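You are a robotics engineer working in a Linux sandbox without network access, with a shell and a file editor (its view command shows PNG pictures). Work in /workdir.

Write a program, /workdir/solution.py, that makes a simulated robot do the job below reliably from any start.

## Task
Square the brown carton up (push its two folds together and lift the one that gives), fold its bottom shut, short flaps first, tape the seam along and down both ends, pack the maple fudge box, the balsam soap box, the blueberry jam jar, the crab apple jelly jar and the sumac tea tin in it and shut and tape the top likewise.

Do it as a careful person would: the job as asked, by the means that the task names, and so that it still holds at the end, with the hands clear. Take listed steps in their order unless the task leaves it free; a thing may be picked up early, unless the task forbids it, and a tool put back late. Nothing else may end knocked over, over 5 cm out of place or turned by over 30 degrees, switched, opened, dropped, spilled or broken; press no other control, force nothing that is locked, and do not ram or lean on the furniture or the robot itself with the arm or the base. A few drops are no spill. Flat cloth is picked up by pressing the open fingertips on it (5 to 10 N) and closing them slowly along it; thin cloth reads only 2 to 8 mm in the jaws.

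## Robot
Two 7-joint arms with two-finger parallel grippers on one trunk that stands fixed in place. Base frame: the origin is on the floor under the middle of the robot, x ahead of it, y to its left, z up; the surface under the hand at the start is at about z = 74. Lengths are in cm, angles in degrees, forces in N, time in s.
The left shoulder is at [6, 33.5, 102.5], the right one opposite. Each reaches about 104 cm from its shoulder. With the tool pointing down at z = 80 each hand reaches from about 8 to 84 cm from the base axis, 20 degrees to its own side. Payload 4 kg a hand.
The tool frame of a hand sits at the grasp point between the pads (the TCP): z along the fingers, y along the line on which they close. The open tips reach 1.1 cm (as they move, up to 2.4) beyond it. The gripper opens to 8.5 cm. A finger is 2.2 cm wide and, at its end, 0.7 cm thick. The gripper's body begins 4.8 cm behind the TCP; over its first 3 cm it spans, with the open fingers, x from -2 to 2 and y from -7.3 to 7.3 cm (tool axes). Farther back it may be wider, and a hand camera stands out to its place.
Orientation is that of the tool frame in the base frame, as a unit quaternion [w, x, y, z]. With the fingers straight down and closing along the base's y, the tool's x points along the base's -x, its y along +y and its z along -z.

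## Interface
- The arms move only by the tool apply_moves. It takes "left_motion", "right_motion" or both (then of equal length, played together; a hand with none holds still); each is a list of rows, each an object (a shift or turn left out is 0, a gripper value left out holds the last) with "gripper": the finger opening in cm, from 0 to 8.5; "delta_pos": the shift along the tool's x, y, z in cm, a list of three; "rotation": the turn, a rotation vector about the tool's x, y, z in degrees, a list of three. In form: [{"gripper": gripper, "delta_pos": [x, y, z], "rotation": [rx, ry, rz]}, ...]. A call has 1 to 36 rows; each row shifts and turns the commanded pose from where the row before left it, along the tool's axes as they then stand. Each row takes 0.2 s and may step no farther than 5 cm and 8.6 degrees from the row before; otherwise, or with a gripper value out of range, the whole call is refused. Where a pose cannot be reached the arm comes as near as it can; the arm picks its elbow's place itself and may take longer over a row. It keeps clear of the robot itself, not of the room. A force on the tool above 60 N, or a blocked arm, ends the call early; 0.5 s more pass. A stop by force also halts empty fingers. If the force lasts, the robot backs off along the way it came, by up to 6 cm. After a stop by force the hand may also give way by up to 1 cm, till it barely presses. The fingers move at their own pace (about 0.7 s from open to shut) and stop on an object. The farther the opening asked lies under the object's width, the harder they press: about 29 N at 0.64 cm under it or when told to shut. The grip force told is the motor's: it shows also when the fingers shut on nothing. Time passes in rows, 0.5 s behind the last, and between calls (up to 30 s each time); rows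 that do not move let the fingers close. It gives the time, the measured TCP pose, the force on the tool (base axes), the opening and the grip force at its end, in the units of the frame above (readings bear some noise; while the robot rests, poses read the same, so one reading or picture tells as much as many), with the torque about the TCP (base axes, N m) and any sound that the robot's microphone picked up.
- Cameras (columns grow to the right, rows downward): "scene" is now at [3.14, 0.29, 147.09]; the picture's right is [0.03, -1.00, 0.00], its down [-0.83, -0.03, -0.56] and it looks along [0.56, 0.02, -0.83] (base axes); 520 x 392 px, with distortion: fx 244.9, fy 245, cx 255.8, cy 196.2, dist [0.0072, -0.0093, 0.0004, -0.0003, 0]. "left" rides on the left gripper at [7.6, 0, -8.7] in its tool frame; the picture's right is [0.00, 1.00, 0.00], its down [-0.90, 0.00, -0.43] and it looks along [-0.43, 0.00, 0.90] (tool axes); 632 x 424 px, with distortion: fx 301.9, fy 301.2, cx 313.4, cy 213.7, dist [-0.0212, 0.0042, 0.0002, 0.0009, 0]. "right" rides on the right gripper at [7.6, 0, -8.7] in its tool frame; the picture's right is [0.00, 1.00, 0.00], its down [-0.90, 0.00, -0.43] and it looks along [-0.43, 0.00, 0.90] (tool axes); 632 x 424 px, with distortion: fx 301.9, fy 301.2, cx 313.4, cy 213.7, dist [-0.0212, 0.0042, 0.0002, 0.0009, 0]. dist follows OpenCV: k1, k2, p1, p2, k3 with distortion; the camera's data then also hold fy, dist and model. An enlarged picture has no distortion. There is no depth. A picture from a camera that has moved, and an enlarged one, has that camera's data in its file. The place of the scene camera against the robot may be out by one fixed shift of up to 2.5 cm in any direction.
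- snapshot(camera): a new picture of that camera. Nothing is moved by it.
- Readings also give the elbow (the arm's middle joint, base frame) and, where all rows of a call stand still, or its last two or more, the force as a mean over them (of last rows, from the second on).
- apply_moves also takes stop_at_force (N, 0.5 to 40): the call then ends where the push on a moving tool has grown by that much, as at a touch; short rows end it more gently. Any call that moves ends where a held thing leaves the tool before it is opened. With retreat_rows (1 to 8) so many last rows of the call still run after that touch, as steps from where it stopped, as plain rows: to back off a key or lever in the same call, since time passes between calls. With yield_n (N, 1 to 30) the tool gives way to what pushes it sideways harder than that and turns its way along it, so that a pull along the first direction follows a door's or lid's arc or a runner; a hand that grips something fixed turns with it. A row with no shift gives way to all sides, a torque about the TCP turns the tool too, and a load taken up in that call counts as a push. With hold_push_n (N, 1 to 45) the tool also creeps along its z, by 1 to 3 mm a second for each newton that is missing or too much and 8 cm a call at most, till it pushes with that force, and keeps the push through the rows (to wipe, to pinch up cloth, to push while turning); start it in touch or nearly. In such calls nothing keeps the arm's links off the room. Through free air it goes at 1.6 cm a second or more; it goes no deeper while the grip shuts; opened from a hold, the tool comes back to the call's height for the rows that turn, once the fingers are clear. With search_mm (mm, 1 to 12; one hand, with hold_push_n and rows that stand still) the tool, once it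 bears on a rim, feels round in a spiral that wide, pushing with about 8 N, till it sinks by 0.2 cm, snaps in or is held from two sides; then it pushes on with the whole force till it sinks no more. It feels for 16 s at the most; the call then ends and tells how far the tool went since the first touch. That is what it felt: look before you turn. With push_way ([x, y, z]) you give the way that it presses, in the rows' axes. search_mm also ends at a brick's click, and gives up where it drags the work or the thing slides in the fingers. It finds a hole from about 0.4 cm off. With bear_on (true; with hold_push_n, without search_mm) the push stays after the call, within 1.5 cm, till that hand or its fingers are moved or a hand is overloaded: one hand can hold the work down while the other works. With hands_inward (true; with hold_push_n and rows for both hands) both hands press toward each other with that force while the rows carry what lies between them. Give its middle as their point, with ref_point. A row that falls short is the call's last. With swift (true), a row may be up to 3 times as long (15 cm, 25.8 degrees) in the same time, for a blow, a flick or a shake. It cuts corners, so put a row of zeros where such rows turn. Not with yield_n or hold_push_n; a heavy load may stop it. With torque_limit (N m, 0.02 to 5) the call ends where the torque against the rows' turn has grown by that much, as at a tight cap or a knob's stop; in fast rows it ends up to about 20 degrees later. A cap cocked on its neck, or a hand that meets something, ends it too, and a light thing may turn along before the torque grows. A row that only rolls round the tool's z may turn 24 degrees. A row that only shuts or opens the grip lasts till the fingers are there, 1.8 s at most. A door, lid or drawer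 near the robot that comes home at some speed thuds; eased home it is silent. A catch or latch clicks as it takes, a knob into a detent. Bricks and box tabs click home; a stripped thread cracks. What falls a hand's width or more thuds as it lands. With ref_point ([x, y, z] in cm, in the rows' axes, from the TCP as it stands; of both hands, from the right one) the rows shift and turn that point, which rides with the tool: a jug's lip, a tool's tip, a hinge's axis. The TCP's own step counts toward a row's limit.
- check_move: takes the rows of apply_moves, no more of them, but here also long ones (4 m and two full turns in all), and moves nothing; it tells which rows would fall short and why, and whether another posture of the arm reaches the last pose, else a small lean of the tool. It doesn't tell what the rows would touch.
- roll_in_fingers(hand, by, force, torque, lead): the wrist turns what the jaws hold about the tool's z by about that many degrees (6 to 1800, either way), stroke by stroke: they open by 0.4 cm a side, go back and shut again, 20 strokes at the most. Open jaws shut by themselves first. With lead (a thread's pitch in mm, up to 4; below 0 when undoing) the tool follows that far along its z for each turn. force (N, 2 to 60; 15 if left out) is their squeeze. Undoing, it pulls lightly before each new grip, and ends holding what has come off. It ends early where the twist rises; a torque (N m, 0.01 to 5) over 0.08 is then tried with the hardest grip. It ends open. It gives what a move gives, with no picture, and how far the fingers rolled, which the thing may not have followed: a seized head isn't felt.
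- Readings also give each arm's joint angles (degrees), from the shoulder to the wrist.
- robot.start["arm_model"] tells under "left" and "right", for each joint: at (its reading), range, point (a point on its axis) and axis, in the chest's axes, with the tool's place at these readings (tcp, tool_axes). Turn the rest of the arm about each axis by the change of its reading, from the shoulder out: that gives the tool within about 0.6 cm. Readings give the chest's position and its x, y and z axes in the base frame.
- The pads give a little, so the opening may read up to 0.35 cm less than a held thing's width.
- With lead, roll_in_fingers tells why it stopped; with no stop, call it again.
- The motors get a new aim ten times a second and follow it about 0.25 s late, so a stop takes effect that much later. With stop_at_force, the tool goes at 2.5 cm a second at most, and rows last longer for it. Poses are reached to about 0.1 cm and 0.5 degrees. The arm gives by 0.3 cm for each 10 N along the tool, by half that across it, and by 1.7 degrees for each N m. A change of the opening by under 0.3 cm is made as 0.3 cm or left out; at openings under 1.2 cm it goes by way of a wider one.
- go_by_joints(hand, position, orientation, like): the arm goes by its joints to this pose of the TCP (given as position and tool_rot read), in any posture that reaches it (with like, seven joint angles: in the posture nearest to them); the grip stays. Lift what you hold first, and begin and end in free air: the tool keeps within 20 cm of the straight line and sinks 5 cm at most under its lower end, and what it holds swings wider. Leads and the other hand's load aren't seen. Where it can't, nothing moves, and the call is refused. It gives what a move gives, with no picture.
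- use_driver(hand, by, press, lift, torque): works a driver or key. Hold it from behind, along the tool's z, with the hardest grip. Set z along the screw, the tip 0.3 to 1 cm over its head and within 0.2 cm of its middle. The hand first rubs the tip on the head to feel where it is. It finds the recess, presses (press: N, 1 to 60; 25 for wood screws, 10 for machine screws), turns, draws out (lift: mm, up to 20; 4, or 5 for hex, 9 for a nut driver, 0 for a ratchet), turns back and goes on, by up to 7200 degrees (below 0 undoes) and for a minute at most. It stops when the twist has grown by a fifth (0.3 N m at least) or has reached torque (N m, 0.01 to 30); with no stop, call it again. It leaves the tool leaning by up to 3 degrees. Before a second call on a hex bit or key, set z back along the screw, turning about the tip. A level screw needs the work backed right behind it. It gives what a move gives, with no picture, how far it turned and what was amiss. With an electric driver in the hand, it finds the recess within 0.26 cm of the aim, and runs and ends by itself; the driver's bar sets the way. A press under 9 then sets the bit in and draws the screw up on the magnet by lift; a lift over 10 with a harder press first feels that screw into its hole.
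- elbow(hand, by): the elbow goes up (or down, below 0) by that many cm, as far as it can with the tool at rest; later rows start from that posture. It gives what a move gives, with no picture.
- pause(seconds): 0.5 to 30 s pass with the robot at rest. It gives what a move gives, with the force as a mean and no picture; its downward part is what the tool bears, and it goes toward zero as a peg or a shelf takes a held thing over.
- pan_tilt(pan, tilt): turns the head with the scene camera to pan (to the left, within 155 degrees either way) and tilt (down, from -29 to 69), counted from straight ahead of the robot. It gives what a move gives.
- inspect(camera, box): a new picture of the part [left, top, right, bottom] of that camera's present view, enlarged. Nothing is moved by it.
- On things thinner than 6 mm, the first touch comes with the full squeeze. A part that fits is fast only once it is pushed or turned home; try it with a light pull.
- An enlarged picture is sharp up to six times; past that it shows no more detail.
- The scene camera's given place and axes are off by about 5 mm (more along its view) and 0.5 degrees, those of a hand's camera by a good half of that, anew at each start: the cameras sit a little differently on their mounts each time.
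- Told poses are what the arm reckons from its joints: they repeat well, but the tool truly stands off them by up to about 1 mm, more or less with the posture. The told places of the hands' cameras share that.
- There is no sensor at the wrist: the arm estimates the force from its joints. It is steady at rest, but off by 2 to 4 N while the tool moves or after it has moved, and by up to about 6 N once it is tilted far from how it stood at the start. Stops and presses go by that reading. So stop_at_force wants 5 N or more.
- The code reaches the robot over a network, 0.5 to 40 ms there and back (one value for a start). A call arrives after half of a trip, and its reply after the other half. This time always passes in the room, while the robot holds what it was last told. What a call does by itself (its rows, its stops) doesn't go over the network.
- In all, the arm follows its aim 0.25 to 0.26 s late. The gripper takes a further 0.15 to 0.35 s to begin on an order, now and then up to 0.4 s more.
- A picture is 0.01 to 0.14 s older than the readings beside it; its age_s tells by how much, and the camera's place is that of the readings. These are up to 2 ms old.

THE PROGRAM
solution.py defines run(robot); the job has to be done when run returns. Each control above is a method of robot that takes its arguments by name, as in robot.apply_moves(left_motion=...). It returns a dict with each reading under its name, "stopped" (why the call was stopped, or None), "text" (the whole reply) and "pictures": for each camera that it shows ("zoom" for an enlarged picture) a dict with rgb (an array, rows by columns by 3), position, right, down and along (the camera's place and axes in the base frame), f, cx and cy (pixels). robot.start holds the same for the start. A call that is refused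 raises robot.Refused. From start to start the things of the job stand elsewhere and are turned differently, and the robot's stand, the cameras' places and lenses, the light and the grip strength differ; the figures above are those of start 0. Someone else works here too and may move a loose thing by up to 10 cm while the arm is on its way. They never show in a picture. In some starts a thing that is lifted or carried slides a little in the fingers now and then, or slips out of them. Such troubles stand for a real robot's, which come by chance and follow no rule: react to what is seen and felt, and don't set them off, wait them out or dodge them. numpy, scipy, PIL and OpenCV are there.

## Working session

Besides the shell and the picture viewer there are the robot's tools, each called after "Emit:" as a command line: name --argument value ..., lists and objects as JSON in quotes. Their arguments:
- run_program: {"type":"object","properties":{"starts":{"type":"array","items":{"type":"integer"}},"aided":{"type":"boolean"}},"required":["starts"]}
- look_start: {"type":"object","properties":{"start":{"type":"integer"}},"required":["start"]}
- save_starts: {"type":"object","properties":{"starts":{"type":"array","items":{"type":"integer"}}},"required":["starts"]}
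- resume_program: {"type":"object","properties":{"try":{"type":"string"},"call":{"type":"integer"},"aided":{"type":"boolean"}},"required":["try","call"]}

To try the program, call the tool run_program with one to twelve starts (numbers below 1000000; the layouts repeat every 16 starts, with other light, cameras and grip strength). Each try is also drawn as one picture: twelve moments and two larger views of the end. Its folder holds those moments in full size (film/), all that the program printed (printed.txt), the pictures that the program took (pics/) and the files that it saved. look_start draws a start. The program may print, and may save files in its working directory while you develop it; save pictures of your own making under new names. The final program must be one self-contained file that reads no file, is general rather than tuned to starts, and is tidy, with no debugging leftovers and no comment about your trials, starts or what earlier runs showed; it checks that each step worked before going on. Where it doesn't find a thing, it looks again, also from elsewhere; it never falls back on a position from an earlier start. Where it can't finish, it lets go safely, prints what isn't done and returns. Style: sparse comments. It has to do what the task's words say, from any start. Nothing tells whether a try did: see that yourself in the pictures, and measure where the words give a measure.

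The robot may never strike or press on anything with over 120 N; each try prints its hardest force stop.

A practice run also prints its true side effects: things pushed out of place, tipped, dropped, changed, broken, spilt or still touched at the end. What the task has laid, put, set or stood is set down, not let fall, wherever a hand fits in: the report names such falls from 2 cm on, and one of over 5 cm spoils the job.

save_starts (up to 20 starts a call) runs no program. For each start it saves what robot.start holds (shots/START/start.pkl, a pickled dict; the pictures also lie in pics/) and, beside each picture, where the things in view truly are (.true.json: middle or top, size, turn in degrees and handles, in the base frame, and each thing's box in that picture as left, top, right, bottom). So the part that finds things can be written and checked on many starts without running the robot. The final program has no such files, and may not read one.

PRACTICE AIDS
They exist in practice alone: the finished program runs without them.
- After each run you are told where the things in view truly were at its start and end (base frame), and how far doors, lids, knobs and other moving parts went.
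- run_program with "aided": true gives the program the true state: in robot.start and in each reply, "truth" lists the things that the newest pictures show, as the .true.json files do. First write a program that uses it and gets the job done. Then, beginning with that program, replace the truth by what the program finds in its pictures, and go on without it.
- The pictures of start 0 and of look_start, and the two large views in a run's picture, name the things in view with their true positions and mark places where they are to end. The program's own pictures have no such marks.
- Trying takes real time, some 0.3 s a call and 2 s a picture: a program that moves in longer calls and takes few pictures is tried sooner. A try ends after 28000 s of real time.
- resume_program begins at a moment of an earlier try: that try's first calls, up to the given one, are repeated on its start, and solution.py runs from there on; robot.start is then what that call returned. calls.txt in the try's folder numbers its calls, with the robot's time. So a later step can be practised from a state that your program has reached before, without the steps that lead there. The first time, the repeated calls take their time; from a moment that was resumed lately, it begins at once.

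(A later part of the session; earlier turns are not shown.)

```bash
cd /workdir && cat src/c_eyes.py src/dev_eyes.py src/dev_run.py; cat vt.py t.py data.py
```

```text
def prism(outline, low, high):
    return A([[x, y, z] for x, y in outline for z in (low, high)])


def oblong(half_s, half_l, s=0.0):
    return [(s + a * half_s, b * half_l) for a in (-1, 1) for b in (-1, 1)]


def circle(radius, centre=(0, 0)):
    return [(centre[0] + radius * cosd(a), centre[1] + radius * sind(a)) for a in range(0, 360, 12)]


def above(value, level, width):
    return np.clip((value - level) / width + 0.5, 0, 1)


# A shape is its tint, the corners of its convex parts of that tint, and further outlines that show as edges.
def good_shape(name):
    length, width, height = GOODS[name]
    tint = ('cream', 'green', 'other', 'purple', 'red')[list(GOODS).index(name)]
    if 'jar' in name:
        return tint, [prism(circle(2.1), height - 1.3, height)], []
    base = circle(width / 2) if length == width else oblong(length / 2, width / 2)
    body, top = prism(base, 0, height), prism(base, height, height)
    return (tint, [top], [body]) if tint == 'cream' else (tint, [body], [top])


def carton_shape(low, high):
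    return 'card', [prism(oblong(HALF_LONG - 0.05, HALF_WIDE - 0.05), low, high)], []


FLAT_SHAPE = 'card', [A([[s, l, z] for s in (-13.5, 13.5) for l, z in (
    (20.5, 0), (20.5, 0.66), (3.5, 1.3), (-3.5, 0), (-20.5, 0.65), (-20.5, 1.3))])], []
GUN_SHAPE = 'red', [prism(oblong(6.35, 1.05), -1.2, 1.2), prism(circle(3.55, GUN_HUB), 2.4, 2.4)], []
LEAFLET_SHAPE = 'other', [A([[s, l, z] for l in (-21, 21) for s, z in ((0, 0), (19.3, 26.5))])], []


class View:
    """A picture with its camera; colours are taken relative to the grey of the table."""

    def __init__(self, picture, shift=0.0):
        self.position = A(picture['position']) + shift
        self.axes = np.column_stack([picture['right'], picture['down'], picture['along']])
        self.focal = A([picture['f'], picture.get('fy', picture['f'])])
        self.centre = A([picture['cx'], picture['cy']])
        self.dist = picture.get('dist') or [0] * 5
        logs = np.log(cv2.GaussianBlur(picture['rgb'].astype(np.float32), (0, 0), 0.8) + 8)
        self.size = A(logs.shape[1::-1])
        pixels = logs[::3, ::3].reshape(-1, 3)
        grey = (np.ptp(pixels, axis=1) < 0.25) & (np.abs(pixels.mean(axis=1) - 4.85) < 0.6)
        self.tone = logs - (np.median(pixels[grey], axis=0) if grey.sum() > 100 else np.float32(5))
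        r, g, b = self.tone.transpose(2, 0, 1)
        bright, warm, green = (r + g + b) / 3, r - b, g - (r + b) / 2
        lit = above(logs.max(axis=2), 3.9, 0.3)
        self.tints = {'card': lit * above(warm, 0.3, 0.3) * above(green, -0.15, 0.1),
                      'red': lit * above(-green, 0.25, 0.3) * above(warm, 0.4, 0.3),
                      'purple': lit * above(-green, 0.25, 0.3) * above(-warm, -0.25, 0.2),
                      'green': lit * above(green, 0.17, 0.2) * above(-warm, -0.35, 0.2),
                      'cream': above(bright + warm, 0.22, 0.2) * above(-np.hypot(warm, 2 * green), -0.4, 0.1),
                      'other': np.maximum(above(np.hypot(warm, 2 * green), 0.14, 0.14), above(bright, 0.17, 0.15)),
                      'table': (np.hypot(warm, 2 * green) < 0.12) * above(-np.abs(bright), -0.3, 0.1)}

    def project(self, p):
        d = (p - self.position) @ self.axes
        x, y = np.moveaxis(d[..., :2] / np.maximum(d[..., 2:], 1), -1, 0)
        k1, k2, p1, p2, _ = self.dist
        rr = np.minimum(x * x + y * y, 3)
        k = 1 + rr * (k1 + rr * k2)
        bent = x * k + 2 * p1 * x * y + p2 * (rr + 2 * x * x), y * k + 2 * p2 * x * y + p1 * (rr + 2 * y * y)
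        return (np.stack(bent, axis=-1) * self.focal + self.centre).astype(np.float32)

    def sample(self, image, pixels):
        return cv2.remap(image, pixels.astype(np.float32), None, cv2.INTER_LINEAR, borderMode=cv2.BORDER_REPLICATE)

    def outline(self, corners, spot, count):
        """Points on the outline of a convex part as seen from here, and its outward normals in the picture."""
        pixels = self.project(spot.c + corners @ rot(UP, spot.yaw).T)
        ring = cv2.convexHull(pixels, returnPoints=False)[:, 0]
        sides = pixels[np.roll(ring, -1)] - pixels[ring]
        ends = np.r_[0, np.cumsum(norm(sides))]
        marks = (np.arange(count) + 0.5) / count * ends[-1]
        side = np.searchsorted(ends, marks) - 1
        part = (marks - ends[side]) / norm(sides)[side]
        points = corners[ring[side]] + (corners[np.roll(ring, -1)[side]] - corners[ring[side]]) * part[:, None]
        return points, unit(sides[side])[:, ::-1] * [1, -1]

    def match(self, shape, spot, shifts, turn, blur):
        """How well the shape's outline parts its tint from the rest, for the spot turned and shifted; up to 1."""
        tint, parts, edges = shape
        spot = Spot(spot.c, spot.yaw + turn)
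        apart = max(1.6, blur * self.focal[0] / norm(spot.c - self.position))
        score = 0
        for i, corners in enumerate(parts + edges):
            points, normals = self.outline(corners, spot, 120 if tint == 'card' else 48)
            pixels = self.project(spot.c + points @ rot(UP, spot.yaw).T + shifts[:, None])
            inner, outer = pixels - normals * apart, pixels + normals * apart
            step = norm(self.sample(self.tone, inner) - self.sample(self.tone, outer))
            step = step / (step + 0.25)
            if i < len(parts):
                inner, outer = self.sample(self.tints[tint], inner), self.sample(self.tints[tint], outer)
                step = 0.7 * (inner - outer) + 0.5 * step * np.maximum(inner, 0.3)
            seen = np.all((pixels > 2) & (pixels < self.size - 3), axis=-1)
            score = score + (step * seen).mean(axis=-1) * (1 if i < len(parts) else 0.5)
        return score / (len(parts) + 0.5 * len(edges))


def fit(views, shape, seeds, reach, swing, allowed=None, depth=0.0):
    """The spot within reach and swing of a seed where the shape matches best, and its score.

    With depth, the shape may also move that far along the line of sight.
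    """
    size = max(np.ptp(np.vstack(shape[1]), axis=0)[:2]) / 2
    first = min(max(1.0, size / 8), max(reach, 0.5) / 2)

    def search(spot, step, n, turns, deep):
        ray = unit(spot.c - views[0].position)
        grid = np.arange(-n, n + 1) * step
        shifts = A([[x, y, 0] for x in grid for y in grid])[:, None] + np.outer(np.unique([-deep, 0, deep]), ray)
        shifts = shifts.reshape(-1, 3)
        scores = A([sum(view.match(shape, spot, shifts, turn, 0.75 * step) for view in views) for turn in turns])
        if allowed:
            scores = scores - 9 * ~allowed(spot.c + shifts)
        i, k = np.unravel_index(np.argmax(scores), scores.shape)
        return scores[i, k], Spot(spot.c + shifts[k], spot.yaw + turns[i])

    turn = min(swing, np.degrees(1.2 * first / size))
    turns = np.arange(-np.ceil(swing / turn), np.ceil(swing / turn) + 1) * turn if swing else [0]
    coarse = sorted((search(seed, first, int(np.ceil(reach / first)), turns, 0) for seed in seeds), key=lambda f: -f[0])
    fine = []
    for _, spot in coarse[:5]:
        for scale in 0.65 ** np.arange(1, 10):
            turns = np.unique(np.arange(-2, 3) * turn * scale)
            score, spot = search(spot, first * scale, 2, turns, depth * scale)
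        fine.append((spot, score))
    return max(fine, key=lambda f: f[1])


def tiles(xs, ys, z=TABLE, yaw=0):
    return [Spot([x, y, z], yaw) for x in xs for y in ys]


EDGE = [32, 18, 34, 17, 22, 32, 30, 22, 19, 19, 33, 23, 21, 18, 19, 28]


class Eyes:
    """Truth."""

    def __init__(self, robot, hands):
        self.robot, self.hands, self.T, self.edge = robot, hands, {}, None

    def see(self, kind, *cams):
        T = {}
        for cam in cams:
            r = self.robot.inspect(camera='scene', box=cam) if isinstance(cam, list) else self.robot.snapshot(camera=cam)
            T.update({t['name']: t for t in r.get('truth', [])})
            keep(kind, r, T)
        self.T.update(T)
        return T

    def survey(self):
        for pan in (-40, 20, -12):
            self.robot.pan_tilt(pan=pan, tilt=55)
            self.see('survey', 'scene')
        T = self.T
        json.dump(T, open('survey.json', 'w'))
        c = T['brown carton']['centre']
        fronts = [(59, -20), (37, -24), (52, -4), (42, -9, 8), (38, -20), (42, -10, 7), (52, -4, -19), (42, -10, 0), (34, -12), (45, -6), (52, -20), (45, -2), (35, -4), (39, -18), (42, -2), (48, -1)]
        jars = [(39, 13), (32, -8), (42, 19), (47, 18), (35, 20), (36, 26), (38, 32), (29, 28), (25, 14), (28, 23), (72, 4), (38, 16), (49, 12), (33, 23), (28, 32), (36, 36)]
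        k = int(np.argmin([norm(A(f[:2]) - c[:2]) + norm(A(j) - T['crab apple jelly jar']['centre'][:2]) for f, j in zip(fronts, jars)]))
        self.edge = EDGE[k]
        L = None
        if 'carton leaflet' in T:
            L = Spot(at_height(T['carton leaflet']['centre'], TABLE), T['carton leaflet']['yaw'] + 90)
            L = Spot(L.at(-9.65), L.yaw)
        return self.edge, L, self._flat(), self._gun(), {n: self._good(n) for n in GOODS}

    def _flat(self):
        c = self.T['brown carton']
        front = Spot(at_height(c['centre'], TABLE), c['yaw'] + 90)
        return Spot(front.at(l=-8.5), front.yaw)

    def _gun(self):
        g = Spot(at_height(self.T['red tape gun']['centre'], GUN_LEVEL), self.T['red tape gun']['yaw'])
        return Spot(g.at(-8.9, -1.67), g.yaw)

    def _good(self, n, prior=None):
        t = self.T[n]
        period = 180 if GOODS[n][0] > GOODS[n][1] else None
        yaw = t['yaw'] if prior is None else prior.yaw + (wrap(t['yaw'] - prior.yaw, 180) if period else 0)
        return Spot(at_height(t['centre'], TABLE), yaw)

    def on_table(self, p):
        return np.minimum(p[:, 0] - self.edge, max(38, max(self.T[n]['centre'][1] for n in GOODS) + 8) - p[:, 1])

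    def goods(self, goods):
        self.see('goods', 'scene')
        return {n: self._good(n, s) for n, s in goods.items()}

    def good(self, name, prior):
        self.see('good ' + name, 'left', 'scene')
        return self._good(name, prior)

    def flat(self, prior):
        self.see('flat', 'left', 'right', 'scene')
        return self._flat()

    def gun(self, prior):
        self.see('gun', 'right', 'scene')
        return self._gun()

    def carton(self, prior, state, held=False):
        self.see('carton %s%s' % (state, ' held' * held), [200, 90, 400, 290])
        c = self.see('cartonwide', 'scene').get('brown carton') or self.T['brown carton']
        yaw = prior.yaw + wrap(c['yaw'] - prior.yaw, 180)
        found = min((Spot(at_height(c['centre'], prior.c[2]) + side * 8.67 * frame(yaw)[1], yaw) for side in (1, -1)),
                    key=lambda s: norm(s.c - prior.c))
        log('carton', state, 'off prior', prior.local(found.c).round(1), round(found.yaw - prior.yaw, 1))
        return found

    def gun_in_hand(self):
        self.see('inhand', 'right')


import base64, json, pickle, sys, time, traceback
LOG = open('log.txt', 'w')
KEPT = []
CALLS = [0]


def log(*a):
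    print(*a, file=LOG, flush=True)


def keep(kind, r, T=None):
    for cam, pic in r['pictures'].items():
        pic = dict(pic)
        pic['png'] = cv2.imencode('.png', pic.pop('rgb')[..., ::-1])[1].tobytes()
        with open('data.pkl', 'ab') as f:
            pickle.dump({'kind': kind, 'cam': cam, 'call': CALLS[0], 'pic': pic, 'truth': r.get('truth'),
                         'now': {k: v for k, v in r.items() if k not in ('pictures', 'truth', 'text')}}, f)


def brief(truth):
    T = {t['name'].replace('brown carton ', ''): t for t in truth or []}
    c = T.get('brown carton')
    ab = lambda n: ''.join(w[0] for w in n.split())
    return (('%s %s/%s ' % (c['centre'], round(c['yaw']), c['tilt']) if c else '') +
            ' '.join('%s=%.0f' % (ab(n), t['now']) for n, t in sorted(T.items()) if 'now' in t and ('lap' in n or n == 'left wall')))


class Counted:
    def __init__(self, robot):
        self._r, self.start, self.Refused, self.step = robot, robot.start, robot.Refused, -1

    def __getattr__(self, name):
        f = getattr(self._r, name)

        def call(**kw):
            CALLS[0] += 1
            where = [fr for fr in traceback.extract_stack()[:-1] if fr.name not in ('move', 'go', 'swing', 'grip', 'bear', 'lift_off', 'roll', 'travel', 'see', 'park')][-1]
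            try:
                r = f(**kw)
            except self.Refused as e:
                log(CALLS[0], name, 'REFUSED', str(e)[:150])
                raise
            hs = [h for h in HANDS if h + '_motion' in kw or kw.get('hand') == h]
            text = ' '.join('%s%s F%s g%.1f/%.0f' % (h[0], np.round(r[h + '_position'], 1).tolist(), np.round(r[h + '_force']).astype(int).tolist(), r[h + '_finger_gap'], r[h + '_grip_force']) for h in hs).replace(', ', ',')
            log(CALLS[0], 't%.0f' % r.get('time_s', 0), '%s:%d' % (where.name, where.lineno), name[:4], text, r.get('stopped') or '', r.get('heard') or '',
                *[k for k in r if 'reach' in k], brief(r.get('truth')) if not hs or (self.step in TRUTH) else '')
            if name == 'apply_moves' and self.step in SNAP:
                CALLS[0] += 1
                s = self._r.inspect(camera='scene', box=BOX) if BOX else self._r.snapshot(camera='scene')
                log('   ', CALLS[0], brief(s.get('truth')))
            return r
        return call


def run(robot):
    robot = Counted(robot)
    job = Job(robot)
    if STATE:
        st = pickle.loads(base64.b64decode(STATE))
        CALLS[0] = st['calls']
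        fix = lambda v: Spot(*v[1:]) if isinstance(v, tuple) and isinstance(v[0], str) and v[0] == 'Spot' else {k: fix(x) for k, x in v.items()} if isinstance(v, dict) else v
        job.__dict__.update(fix(st['job'])); job.eyes.__dict__.update(fix(st['eyes']))
        job.hands.blocks, job.hands.aim = st['blocks'], st['aim']
    for i, (name, step) in enumerate(job.steps()):
        if not FIRST <= i <= LAST:
            continue
        robot.step = i
        flat = lambda v: ('Spot', v.c, v.yaw) if isinstance(v, Spot) else {k: flat(x) for k, x in v.items()} if isinstance(v, dict) else v
        part = lambda o: flat({k: v for k, v in o.__dict__.items() if k not in ('hands', 'eyes', 'robot')})
        pickle.dump({'calls': CALLS[0], 'job': part(job), 'eyes': part(job.eyes), 'blocks': job.hands.blocks, 'aim': job.hands.aim}, open('state%d.pkl' % i, 'wb'))
        log('=== step', i, name, 'after call', CALLS[0])
        try:
            job.do(step) if hasattr(job, 'do') else step()
        except (Trouble, robot.Refused) as trouble:
            print('Stopped in step', i, name, ':', trouble, 'line', traceback.extract_tb(sys.exc_info()[2])[-2].lineno, 'call', CALLS[0])
            break
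    else:
        i += 1
        pickle.dump({'calls': CALLS[0], 'job': part(job), 'eyes': part(job.eyes), 'blocks': job.hands.blocks, 'aim': job.hands.aim}, open('state%d.pkl' % (LAST + 1), 'wb'))
        print('done; calls', CALLS[0], 'cpu %.0f' % time.process_time())
    robot.snapshot(camera='scene')
import sys,time,vis0
from data import load,sheet
exec(''.join(open('src/'+f).read() for f in ('a_kin.py','c_eyes.py')))
def tspot(T,n):
    t=T[n]
    if n=='brown carton':
        f=Spot(at_height(t['centre'],TABLE),t['yaw']+90); return Spot(f.at(l=-8.5),f.yaw)
    if n=='red tape gun':
        g=Spot(at_height(t['centre'],GUN_LEVEL),t['yaw']); return Spot(g.at(-8.9,-1.67),g.yaw)
    if n=='carton leaflet':
        L=Spot(at_height(t['centre'],TABLE),t['yaw']+90); return Spot(L.at(-9.65),L.yaw)
    return Spot(at_height(t['centre'],TABLE),t['yaw'])
def draw(im,v,shape,spot,col=(255,255,0)):
    for c in shape[1]+shape[2]:
        p,n=v.outline(c,spot,60); px=v.project(spot.c+p@rot(UP,spot.yaw).T)
        for q in px: cv2.circle(im,(int(round(q[0]*8)),int(round(q[1]*8))),5,col,-1,cv2.LINE_AA,3)
exec(open('vt.py').read())
rng=np.random.default_rng(0); res={n:[] for n in GOODS}; ims=[]
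for k in range(16):
    s=vis0.start(k); T=vis0.truth(k)
    for cam in ('left','right'):
        pic=s['pictures'][cam]; v=View(pic)
        for n in GOODS:
            t=tspot(T,n); px=v.project(t.at(z=3))
            if not(60<px[0]<570 and 40<px[1]<235): continue
            sh=good_shape(n); box=GOODS[n][0]>GOODS[n][1]
            pr=Spot(t.c+[*rng.uniform(-3,3,2),0],t.yaw+rng.uniform(-15,15)*box)
            t0=time.time(); f,sc=fit([v],sh,[pr],4,20*box)
            res[n].append('%d:%.2f,%.2f,%.0f/%.2f'%(k,*(f.c-t.c)[:2],f.yaw-t.yaw,sc))
            im=pic['rgb'].copy(); draw(im,v,sh,f); x,y=px.astype(int); ims.append(cv2.resize(cv2.copyMakeBorder(im,60,60,60,60,0)[y:y+120,x:x+120],None,fx=1.3,fy=1.3))
for n in res: print(n[:5],*res[n])
print(time.time()-t0); sheet(ims[:32],8)
import pickle,glob,cv2,numpy as np
def load(run):
    out=[]
    with open(sorted(glob.glob(f'runs/{run}/data.pkl'))[-1],'rb') as f:
        while True:
            try: d=pickle.load(f)
            except EOFError: break
            d['pic']['rgb']=cv2.imdecode(np.frombuffer(d['pic'].pop('png'),np.uint8),1)[...,::-1].copy()
            d['T']={t['name']:t for t in d['truth'] or []}
            out.append(d)
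    return out
def sheet(ims,cols,scale=1,out='v/m.png'):
    ims=[cv2.resize(i,None,fx=scale,fy=scale,interpolation=cv2.INTER_AREA) for i in ims]
    h=max(i.shape[0] for i in ims);w=max(i.shape[1] for i in ims)
    M=np.zeros((h*((len(ims)+cols-1)//cols),w*cols,3),np.uint8)
    for k,i in enumerate(ims):
        if i.ndim==2: i=np.repeat((np.clip(i,0,1)*255).astype(np.uint8)[...,None],3,2)
        M[k//cols*h:k//cols*h+i.shape[0],k%cols*w:k%cols*w+i.shape[1]]=i
    cv2.imwrite(out,M[...,::-1])
```

```bash
cd /workdir && sed -n 1,330p src/d_job.py
```

```text
def outside(p, spot, half_s, half_l):
    """The level distance of points from a rectangle, below zero inside it."""
    out = np.abs(spot.local(p)[..., :2]) - [half_s, half_l]
    return norm(np.maximum(out, 0)) + np.minimum(out.max(axis=-1), 0)


def from_good(p, name, spot):
    length, width, _ = GOODS[name]
    if length == width:
        return norm(spot.local(p)[..., :2]) - width / 2
    return outside(p, spot, length / 2, width / 2)


def flap_axes(out, angle):
    """Along a flap of the wall that faces out, and its outer normal, when folded in by the angle."""
    return UP * cosd(angle) - out * sind(angle), out * cosd(angle) + UP * sind(angle)


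class Job:
    def __init__(self, robot):
        self.hands = Hands(robot)
        self.eyes = Eyes(robot, self.hands)
        self.packed = []

    def expect(self, holds, trouble):
        if not holds:
            raise Trouble(trouble)

    def block(self, spot, half_s, half_l, top):
        self.hands.blocks['carton'] = at_height(spot.c, TABLE), rot(UP, spot.yaw), A([half_s, half_l, top - TABLE])

    def best(self, options):
        """Of options that map hands to paths, the one that the arms follow with the least strain."""
        costs = [sum(self.hands.cost(h, option[h]) for h in HANDS if h in option) + option.get('cost', 0)
                 for option in options]
        self.expect(np.isfinite(min(costs, default=np.inf)), 'the work is out of reach')
        return options[int(np.argmin(costs))]

    # The table

    def survey(self):
        self.hands.park(*HANDS)
        self.edge, self.leaflet, self.flat, self.gun, self.goods = self.eyes.survey()
        if self.leaflet:
            axes = rot(UP, self.leaflet.yaw) @ rot(Y, 36)
            self.hands.blocks['leaflet'] = self.leaflet.c + axes[:, 2] * 16.4, axes, A([0.5, 21, 16.4])
        # The tape gun's whole way is in reach only along this line of places.
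        nearest = np.clip(self.edge + 15.5, 39.5, 51)
        for x in np.linspace(max(47, nearest), nearest, 16):
            self.work = Spot([x, -12 + 0.35 * (48 - x), TABLE], 15.5 + 1.1 * (48 - x))
            if self.behind(Spot(at_height(self.work.c, ON_BOTTOM), self.work.yaw), 0) > 2.5:
                break

    def tube_spot(self):
        """Where the squared tube will lie: it is drawn into easy reach while it opens."""
        p = self.flat.at(l=8.5 - np.clip(self.flat.at(l=8.5)[1] + 20, 0, 15))
        p[0] = np.clip(p[0], 42, max(48, self.edge + 16))
        return Spot(p, self.flat.yaw - np.clip(self.flat.yaw, -14, 14))

    def room_left(self, p):
        """How far points lie from all that the carton and the low fingers will sweep."""
        tube, work, ahead = self.tube_spot(), self.work, Spot(self.work.c, 0)
        gaps = [outside(p, Spot(self.flat.at(l=22), self.flat.yaw), 6.5, 3.5),
                norm((p - tube.at(-12, 13))[..., :2]) - 9, norm((p - work.c)[..., :2]) - 17,
                outside(p, ahead, 18, HALF_LONG + 1.5), outside(p, Spot(ahead.at(2.5, 19.5), 0), 3, 4.5),
                outside(p, work, HALF_LONG, HALF_WIDE) - 7]
        gaps += [outside(p, tube.toward(end, t), 15, HALF_LONG + 1.5)
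                 for end in (ahead, Spot(self.flat.at(l=7), self.flat.yaw)) for t in np.linspace(0, 1, 5)]
        return np.min(gaps, axis=0)

    def in_the_way(self, name):
        length, width, _ = GOODS[name]
        spot = self.goods[name]
        rim = [spot.at(s * length / 2, l * width / 2) for s in (-1, 1) for l in (-1, 1)]
        return self.room_left(A(rim)).min() if length > width else self.room_left(spot.c) - width / 2

    def free_place(self, name):
        length = GOODS[name][0]
        p = A([[x, y, TABLE] for x in np.arange(self.edge + 7, 72) for y in range(-5, 50)])
        gaps = [self.room_left(p) - 1.5 - 0.6 * length, outside(p, self.flat, 13.5, 20.5) - 2 - 0.6 * length,
                self.eyes.on_table(p) - 2.5 - 0.6 * length, 21 - np.abs(norm(p[:, :2] - [6, 33.5]) - 44)]
        gaps += [from_good(p, other, spot) - 4.5 - length / 2 for other, spot in self.goods.items() if other != name]
        if self.leaflet:
            gaps.append(outside(p, Spot(self.leaflet.at(10), self.leaflet.yaw), 10, 21) - 9)
        room = np.min(gaps, axis=0)
        self.expect(room.max() > -1.5, 'no free place for the ' + name)
        return p[np.argmin(norm(p - self.goods[name].c) + 30 * np.maximum(0, 0.5 - room))]

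    def make_room(self):
        for _ in range(10):
            name = min(self.goods, key=self.in_the_way)
            if self.in_the_way(name) < 0:
                self.set_aside(name)
                continue
            self.hands.park('left')
            self.goods.update(self.eyes.goods(self.goods))
            if min(map(self.in_the_way, self.goods)) > -0.7:
                return
        raise Trouble('the goods stay in the way')

    # The goods

    def grasp_height(self, name):
        return 3.4 if GOODS[name][2] > 5 else 2.65

    def grasps(self, name, lean):
        """Poses to take a good in, each with a cost for want of room round the fingers."""
        length, width, _ = GOODS[name]
        spot, half = self.goods[name], width / 2 + 1
        for turn in (0, 180) if length > width else range(0, 360, 30):
            p, R = at_height(spot.c, TABLE + self.grasp_height(name)), leaning(frame(spot.yaw + turn)[0], lean)
            low = p + A([[x, side * y, z] for side in (-1, 1) for x, y, z in (
                (-1.1, half + 1, 1.5), (1.1, half + 1, 1.5), (-1.9, half + 3, -2.2), (1.9, half + 3, -2.2))]) @ R.T
            room = [np.maximum(from_good(low, other, at), low[:, 2] - TABLE - GOODS[other][2]).min()
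                    for other, at in self.goods.items() if other != name]
            balls = A([p + UP * h + HAND_BALLS[:, :3] @ R.T for h in (0, 8)])
            room.append((self.hands.from_blocks(balls) - HAND_BALLS[:, 3]).min())
            yield (p, R), 3 * max(0, 1.5 - min(room)) ** 2

    def pick(self, name, lean, onward):
        """Takes a good. onward gives the ways on from a grasp; the one chosen is returned, or None after a miss."""
        hands, width = self.hands, GOODS[name][1]
        for _ in range(4):
            spot = self.goods[name]
            grasps = sorted(self.grasps(name, lean), key=lambda grasp: grasp[1] + 0.1 * grasp[0][1][0, 0])
            options = [{'left': [shifted(pose, UP * 17), pose] + way, 'cost': cost, 'way': k}
                       for pose, cost in grasps[:6] for k, way in enumerate(onward(pose))]
            plan = self.best(options)
            hands.travel('left', plan['left'], gap=8.5)
            found = self.goods[name] = self.eyes.good(name, spot)
            if found.near(spot, 3, 15):
                break
        else:
            return None
        pose = at_height(found.c, plan['left'][1][0][2]), rot(UP, found.yaw - spot.yaw) @ plan['left'][1][1]
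        hands.go(left=shifted(pose, UP * 8), grip={'left': width + 2})
        if hands.move(left=pose, step=1.5, stop_at_force=12):
            hands.grip(left=width - 0.35)
            if hands.squeeze('left') > 5 and abs(hands.gap('left') - width) < 0.5:
                return onward(pose)[plan['way']]
        hands.grip(left=width + 2)
        hands.go(left=shifted(hands.aim['left'], UP * 10))
        return None

    def place(self, name, way):
        """Carries a good along the way and sets it down at its end. False if it was lost or got stuck."""
        hands, width = self.hands, GOODS[name][1]
        carried = hands.move(left=way[:-3], laden=True)
        if carried:
            hands.move(left=way[-3:-1] + [shifted(way[-1], -UP * 0.3)], step=1, stop_at_force=7, laden=True)
        held = hands.squeeze('left') > 5
        down = carried and held and hands.pose('left')[0][2] < way[-1][0][2] + 1.6
        if down or not held:
            hands.grip(left=width + 1)
        back = [pose for pose in way[-2::-1][:3] if pose[0][2] > hands.aim['left'][0][2] + 1]
        if back and carried:
            hands.go(left=back, step=2)
        return down

    def set_aside(self, name):
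        def onward(pose):
            end = at_height(self.free_place(name), pose[0][2]), pose[1]
            return [[shifted(pose, UP * 8.5), shifted(end, UP * 8.5), shifted(end, UP * 3), shifted(end, UP * 2),
                     shifted(end, UP * 1), end]]

        way = self.pick(name, 12, onward)
        if way and self.place(name, way):
            self.hands.go(left=shifted(way[-1], UP * 11))
            self.goods[name] = Spot(at_height(way[-1][0], TABLE), self.goods[name].yaw)
        else:
            self.hands.park('left')
            self.goods.update(self.eyes.goods(self.goods))

    def pack(self):
        """The boxes go to the ends, where the short flaps dip in, and the tall things across the middle."""
        # Place along and across the seam, the camera's side, and the lean that keeps the hand between the flaps.
        slots = ((-7.25, 0, 0, 12), (7.75, 0, 180, 12), (1.0, 0, 180, 12), (-1.0, -5.4, 90, 22), (-1.0, 5.4, -90, 22))
        for name, (s, l, side, lean) in zip(GOODS, slots):
            for _ in range(4):
                box = self.box = self.eyes.carton(self.box, 'open')
                self.block(box, HALF_LONG, HALF_WIDE, ON_BOTTOM + FLAP)
                inward = frame(box.yaw + side)[0]
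                floor = TABLE + CARD + (0.4 if abs(s) > 3 else 0)
                end = at_height(box.at(s, l), floor + self.grasp_height(name)), leaning(inward, lean)
                rim = ON_BOTTOM + FLAP - floor
                down = [(end[0] + inward * shy + UP * height, leaning(inward, lean * part)) for shy, height, part in (
                    (2, rim + 2.5, 0.2), (1.5, rim - 3, 0.5), (0, 8, 1), (0, 0, 1))]

                def onward(pose):
                    high = at_height(pose[0], down[0][0][2]) - X * max(0, pose[0][0] - 60) * 0.5
                    return [[shifted(pose, UP * 8), (high, pose[1])] + down]

                way = self.pick(name, lean, onward)
                if way and self.place(name, way):
                    self.packed.append(self.goods.pop(name) and name)
                    self.hands.park('left')
                    break
                self.hands.park('left')
                self.goods.update(self.eyes.goods(self.goods))
            else:
                raise Trouble('the %s is not packed' % name)

    # Squaring the carton up

    def square(self):
        hands, gap = self.hands, 5.0

        def edge(p, out, lean):
            R = leaning(out, lean)
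            return p - R[:, 2] * tip_reach(gap) + R[:, 0] * 1.1, R

        def fingers(angle, push, rise=0.0):
            """The fingertips' inner edges lie in the two folds, pushed together by a little more than fits."""
            flat, tube = self.flat, self.tube_spot()
            bottom = Spot(flat.at(l=8.5), flat.yaw).toward(tube, 1 - cosd(angle))
            lean = np.interp(angle, [50, 90], [9, 20])
            l = bottom.l
            left = bottom.at(0, 12 - push + np.interp(angle, [50, 90], [0, 0.4]), 0.42 + 2.2 * (sind(lean) - sind(9)))
            right = bottom.at(0, -12 - WIDE * cosd(angle) + push, 0.38 + WIDE * sind(angle) + rise)
            return {'left': edge(left, l, lean), 'right': edge(right, -l, np.interp(angle, [0, 60], [15, 20]))}

        def through(*stages):
            return {h: [stage[h] for stage in stages] for h in HANDS}

        def above(by):
            return {h: (p + (UP - X * np.clip(p[0] / 20 - 3, 0, 0.6) * (by > 5)) * by, R)
                    for h, (p, R) in fingers(2, -1).items()}

        for _ in range(4):
            plan = through(above(17), above(0), fingers(45, 0), fingers(90, 0))
            for hand in HANDS:
                hands.travel(hand, plan[hand], gap=8.5)
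            before, self.flat = self.flat, self.eyes.flat(self.flat)
            if self.flat.near(before, 3, 6):
                break
        hands.go(**above(2.5), grip={h: gap for h in HANDS})
        hands.go(**above(0), step=0.8)
        free = {h: hands.force(h) for h in HANDS}

        def pushing():
            return sum(SIDE[h] * (hands.force(h) - free[h]) @ self.flat.l for h in HANDS) / 2

        hands.go(**through(fingers(2, 0.3), fingers(2, 0.3, 1.5), fingers(2, 0.9, 1.5)), step=0.35)
        preload = [8, 15, 30, 60, 90], [0.9, 0.75, 0.4, 0.2, 0.15]
        hands.go(**through(*(fingers(a, np.interp(a, *preload)) for a in range(10, 36, 5))), step=0.7)
        self.expect(1 < pushing() < 17, 'the carton does not open')
        hands.go(**through(*(fingers(a, np.interp(a, *preload)) for a in range(40, 91, 5))), step=1.2)
        tube = self.tube_spot()
        self.tube = Spot(tube.at(z=HALF_WIDE), tube.yaw)

    def lock(self):
        """Folds the left short flap of the bottom in, which keeps the tube square, while the right hand holds it."""
        hands, tube = self.hands, self.tube
        top = tube.c[2] + HALF_WIDE
        self.block(tube, TALL / 2 + FLAP, HALF_LONG, top)

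        def on_top(l, side, height, gap):
            return touching(tube.at(0, l, HALF_WIDE + height), UP, leaning(side * tube.l, 20), gap)

        def press(hand, l, gap, newtons):
            hands.go(**{hand: [on_top(l, SIDE[hand], 2.5, gap), on_top(l, SIDE[hand], 0.3, gap)]}, step=2,
                     grip={hand: gap})
            height = hands.bear(hand, newtons) - on_top(l, SIDE[hand], 0, gap)[0][2]
            self.expect(abs(height) < 1, 'the carton is not squared')

        hands.go(right=shifted(hands.aim['right'], -UP * 0.5), step=0.3)
        corner = hands.aim['right'][0][2]
        hands.move(right=hands.aim['right'], rest=5, hold_push_n=14, bear_on=True)
        hands.settle('right')
        self.expect(hands.pose('right')[0][2] > corner - 1.5, 'the carton slipped from the right hand')
        p, R = hands.aim['left']
        hands.go(left=[(p + tube.l * 2, R), (p + tube.l * 4 + UP * 19, R)], step=2.5)
        press('left', 10, 5, 10)
        p, R = hands.pose('right')
        hands.go(right=(p - R[:, 2] * 3, R), step=1)
        hands.settle('right')
        press('right', -1, 7, 17)
        hands.lift_off('left')
        hands.go(left=on_top(19, 1, 5, 5), grip={'left': 0})

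        def finger(angle, heading):
            along = -tube.s * cosd(angle) - tube.l * sind(angle)
            n = tube.l * cosd(angle) - tube.s * sind(angle)
            w, pitch = np.interp(angle, [0, 120], heading), np.interp(angle, [0, 30, 90], [48, 45, 28])
            level = tube.s * sind(w) - tube.l * cosd(w)
            R = tool(level * cosd(pitch) - UP * sind(pitch), np.cross(level, UP))
            return touching(tube.at(-4.7, LONG / 2, -3.6) + along * 6.3 + n * CARD, n, R, 0)

        options = []
        for heading, last, cost in (((25, 60), 125, 0), ((10, 45), 112, 0.5), ((0, 35), 105, 1)):
            fold = [finger(a, heading) for a in np.linspace(-12, last, 14)]
            near = shifted(fold[0], tube.l * 3 + UP * 4)
            options.append({'left': [shifted(near, tube.l * 2 + tube.s * 4 + UP * 13), near] + fold, 'cost': cost})
        path = self.best(options)['left']
        hands.travel('left', path)
        hands.go(left=path[1:], step=2, rest=3)
        hands.go(left=path[-2::-1], step=3)
        hands.lift_off('right', 4)

    # Turning the carton over between both hands

    def clamp(self, half, rise, middle, yaw, roll, tilt, apart):
        """Both hands on the walls that face left and right. They rock on their fingertips' edges as they tilt."""
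        body, poses = rot(UP, yaw) @ rot(Y, roll), {}
        for hand in HANDS:
            n = Y * SIDE[hand]
            R = tool(-n * cosd(tilt) - UP * sind(tilt), n * sind(tilt) - UP * cosd(tilt))
            face = n * (half + apart) + UP * rise + np.sign(tilt) * 1.1 * (UP + R[:, 0])
            poses[hand] = middle + body @ (face - R[:, 2] * tip_reach(6)), body @ R
        return poses

    def tumble_plan(self, start, size, rise, roll, yaw, end_yaw):
        """size: half the width between the hands, half the depth, and the reach below and above the middle."""
        half, depth, below, above = size
        corners = A([[s, 0, z] for s in (-depth, depth) for z in (-below, above)])

        def stage(p, yaw, roll, tilt, lift, apart=-0.55):
            height = TABLE + lift - (corners @ rot(Y, roll).T)[:, 2].min()
            return self.clamp(half, rise, at_height(p, height), yaw, roll, tilt, apart)

        def tilt(angle):
            return np.interp(abs(angle), [0, 60, 120, 180], [30, 0, 0, -30])

        work = self.work.c
        come = [stage(start.c, start.yaw, 0, 55, lift, apart) for lift, apart in ((10, 4), (0, 2.5), (0, -0.55))]
        carry = [stage(start.c, start.yaw, 0, 55, 1.5)]
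        carry += [stage(start.c + (work - start.c) * t, start.yaw + (yaw - start.yaw) * t, 0, 55 - 25 * t, 1.5)
                  for t in np.linspace(0, 1, 6)[1:]]
```

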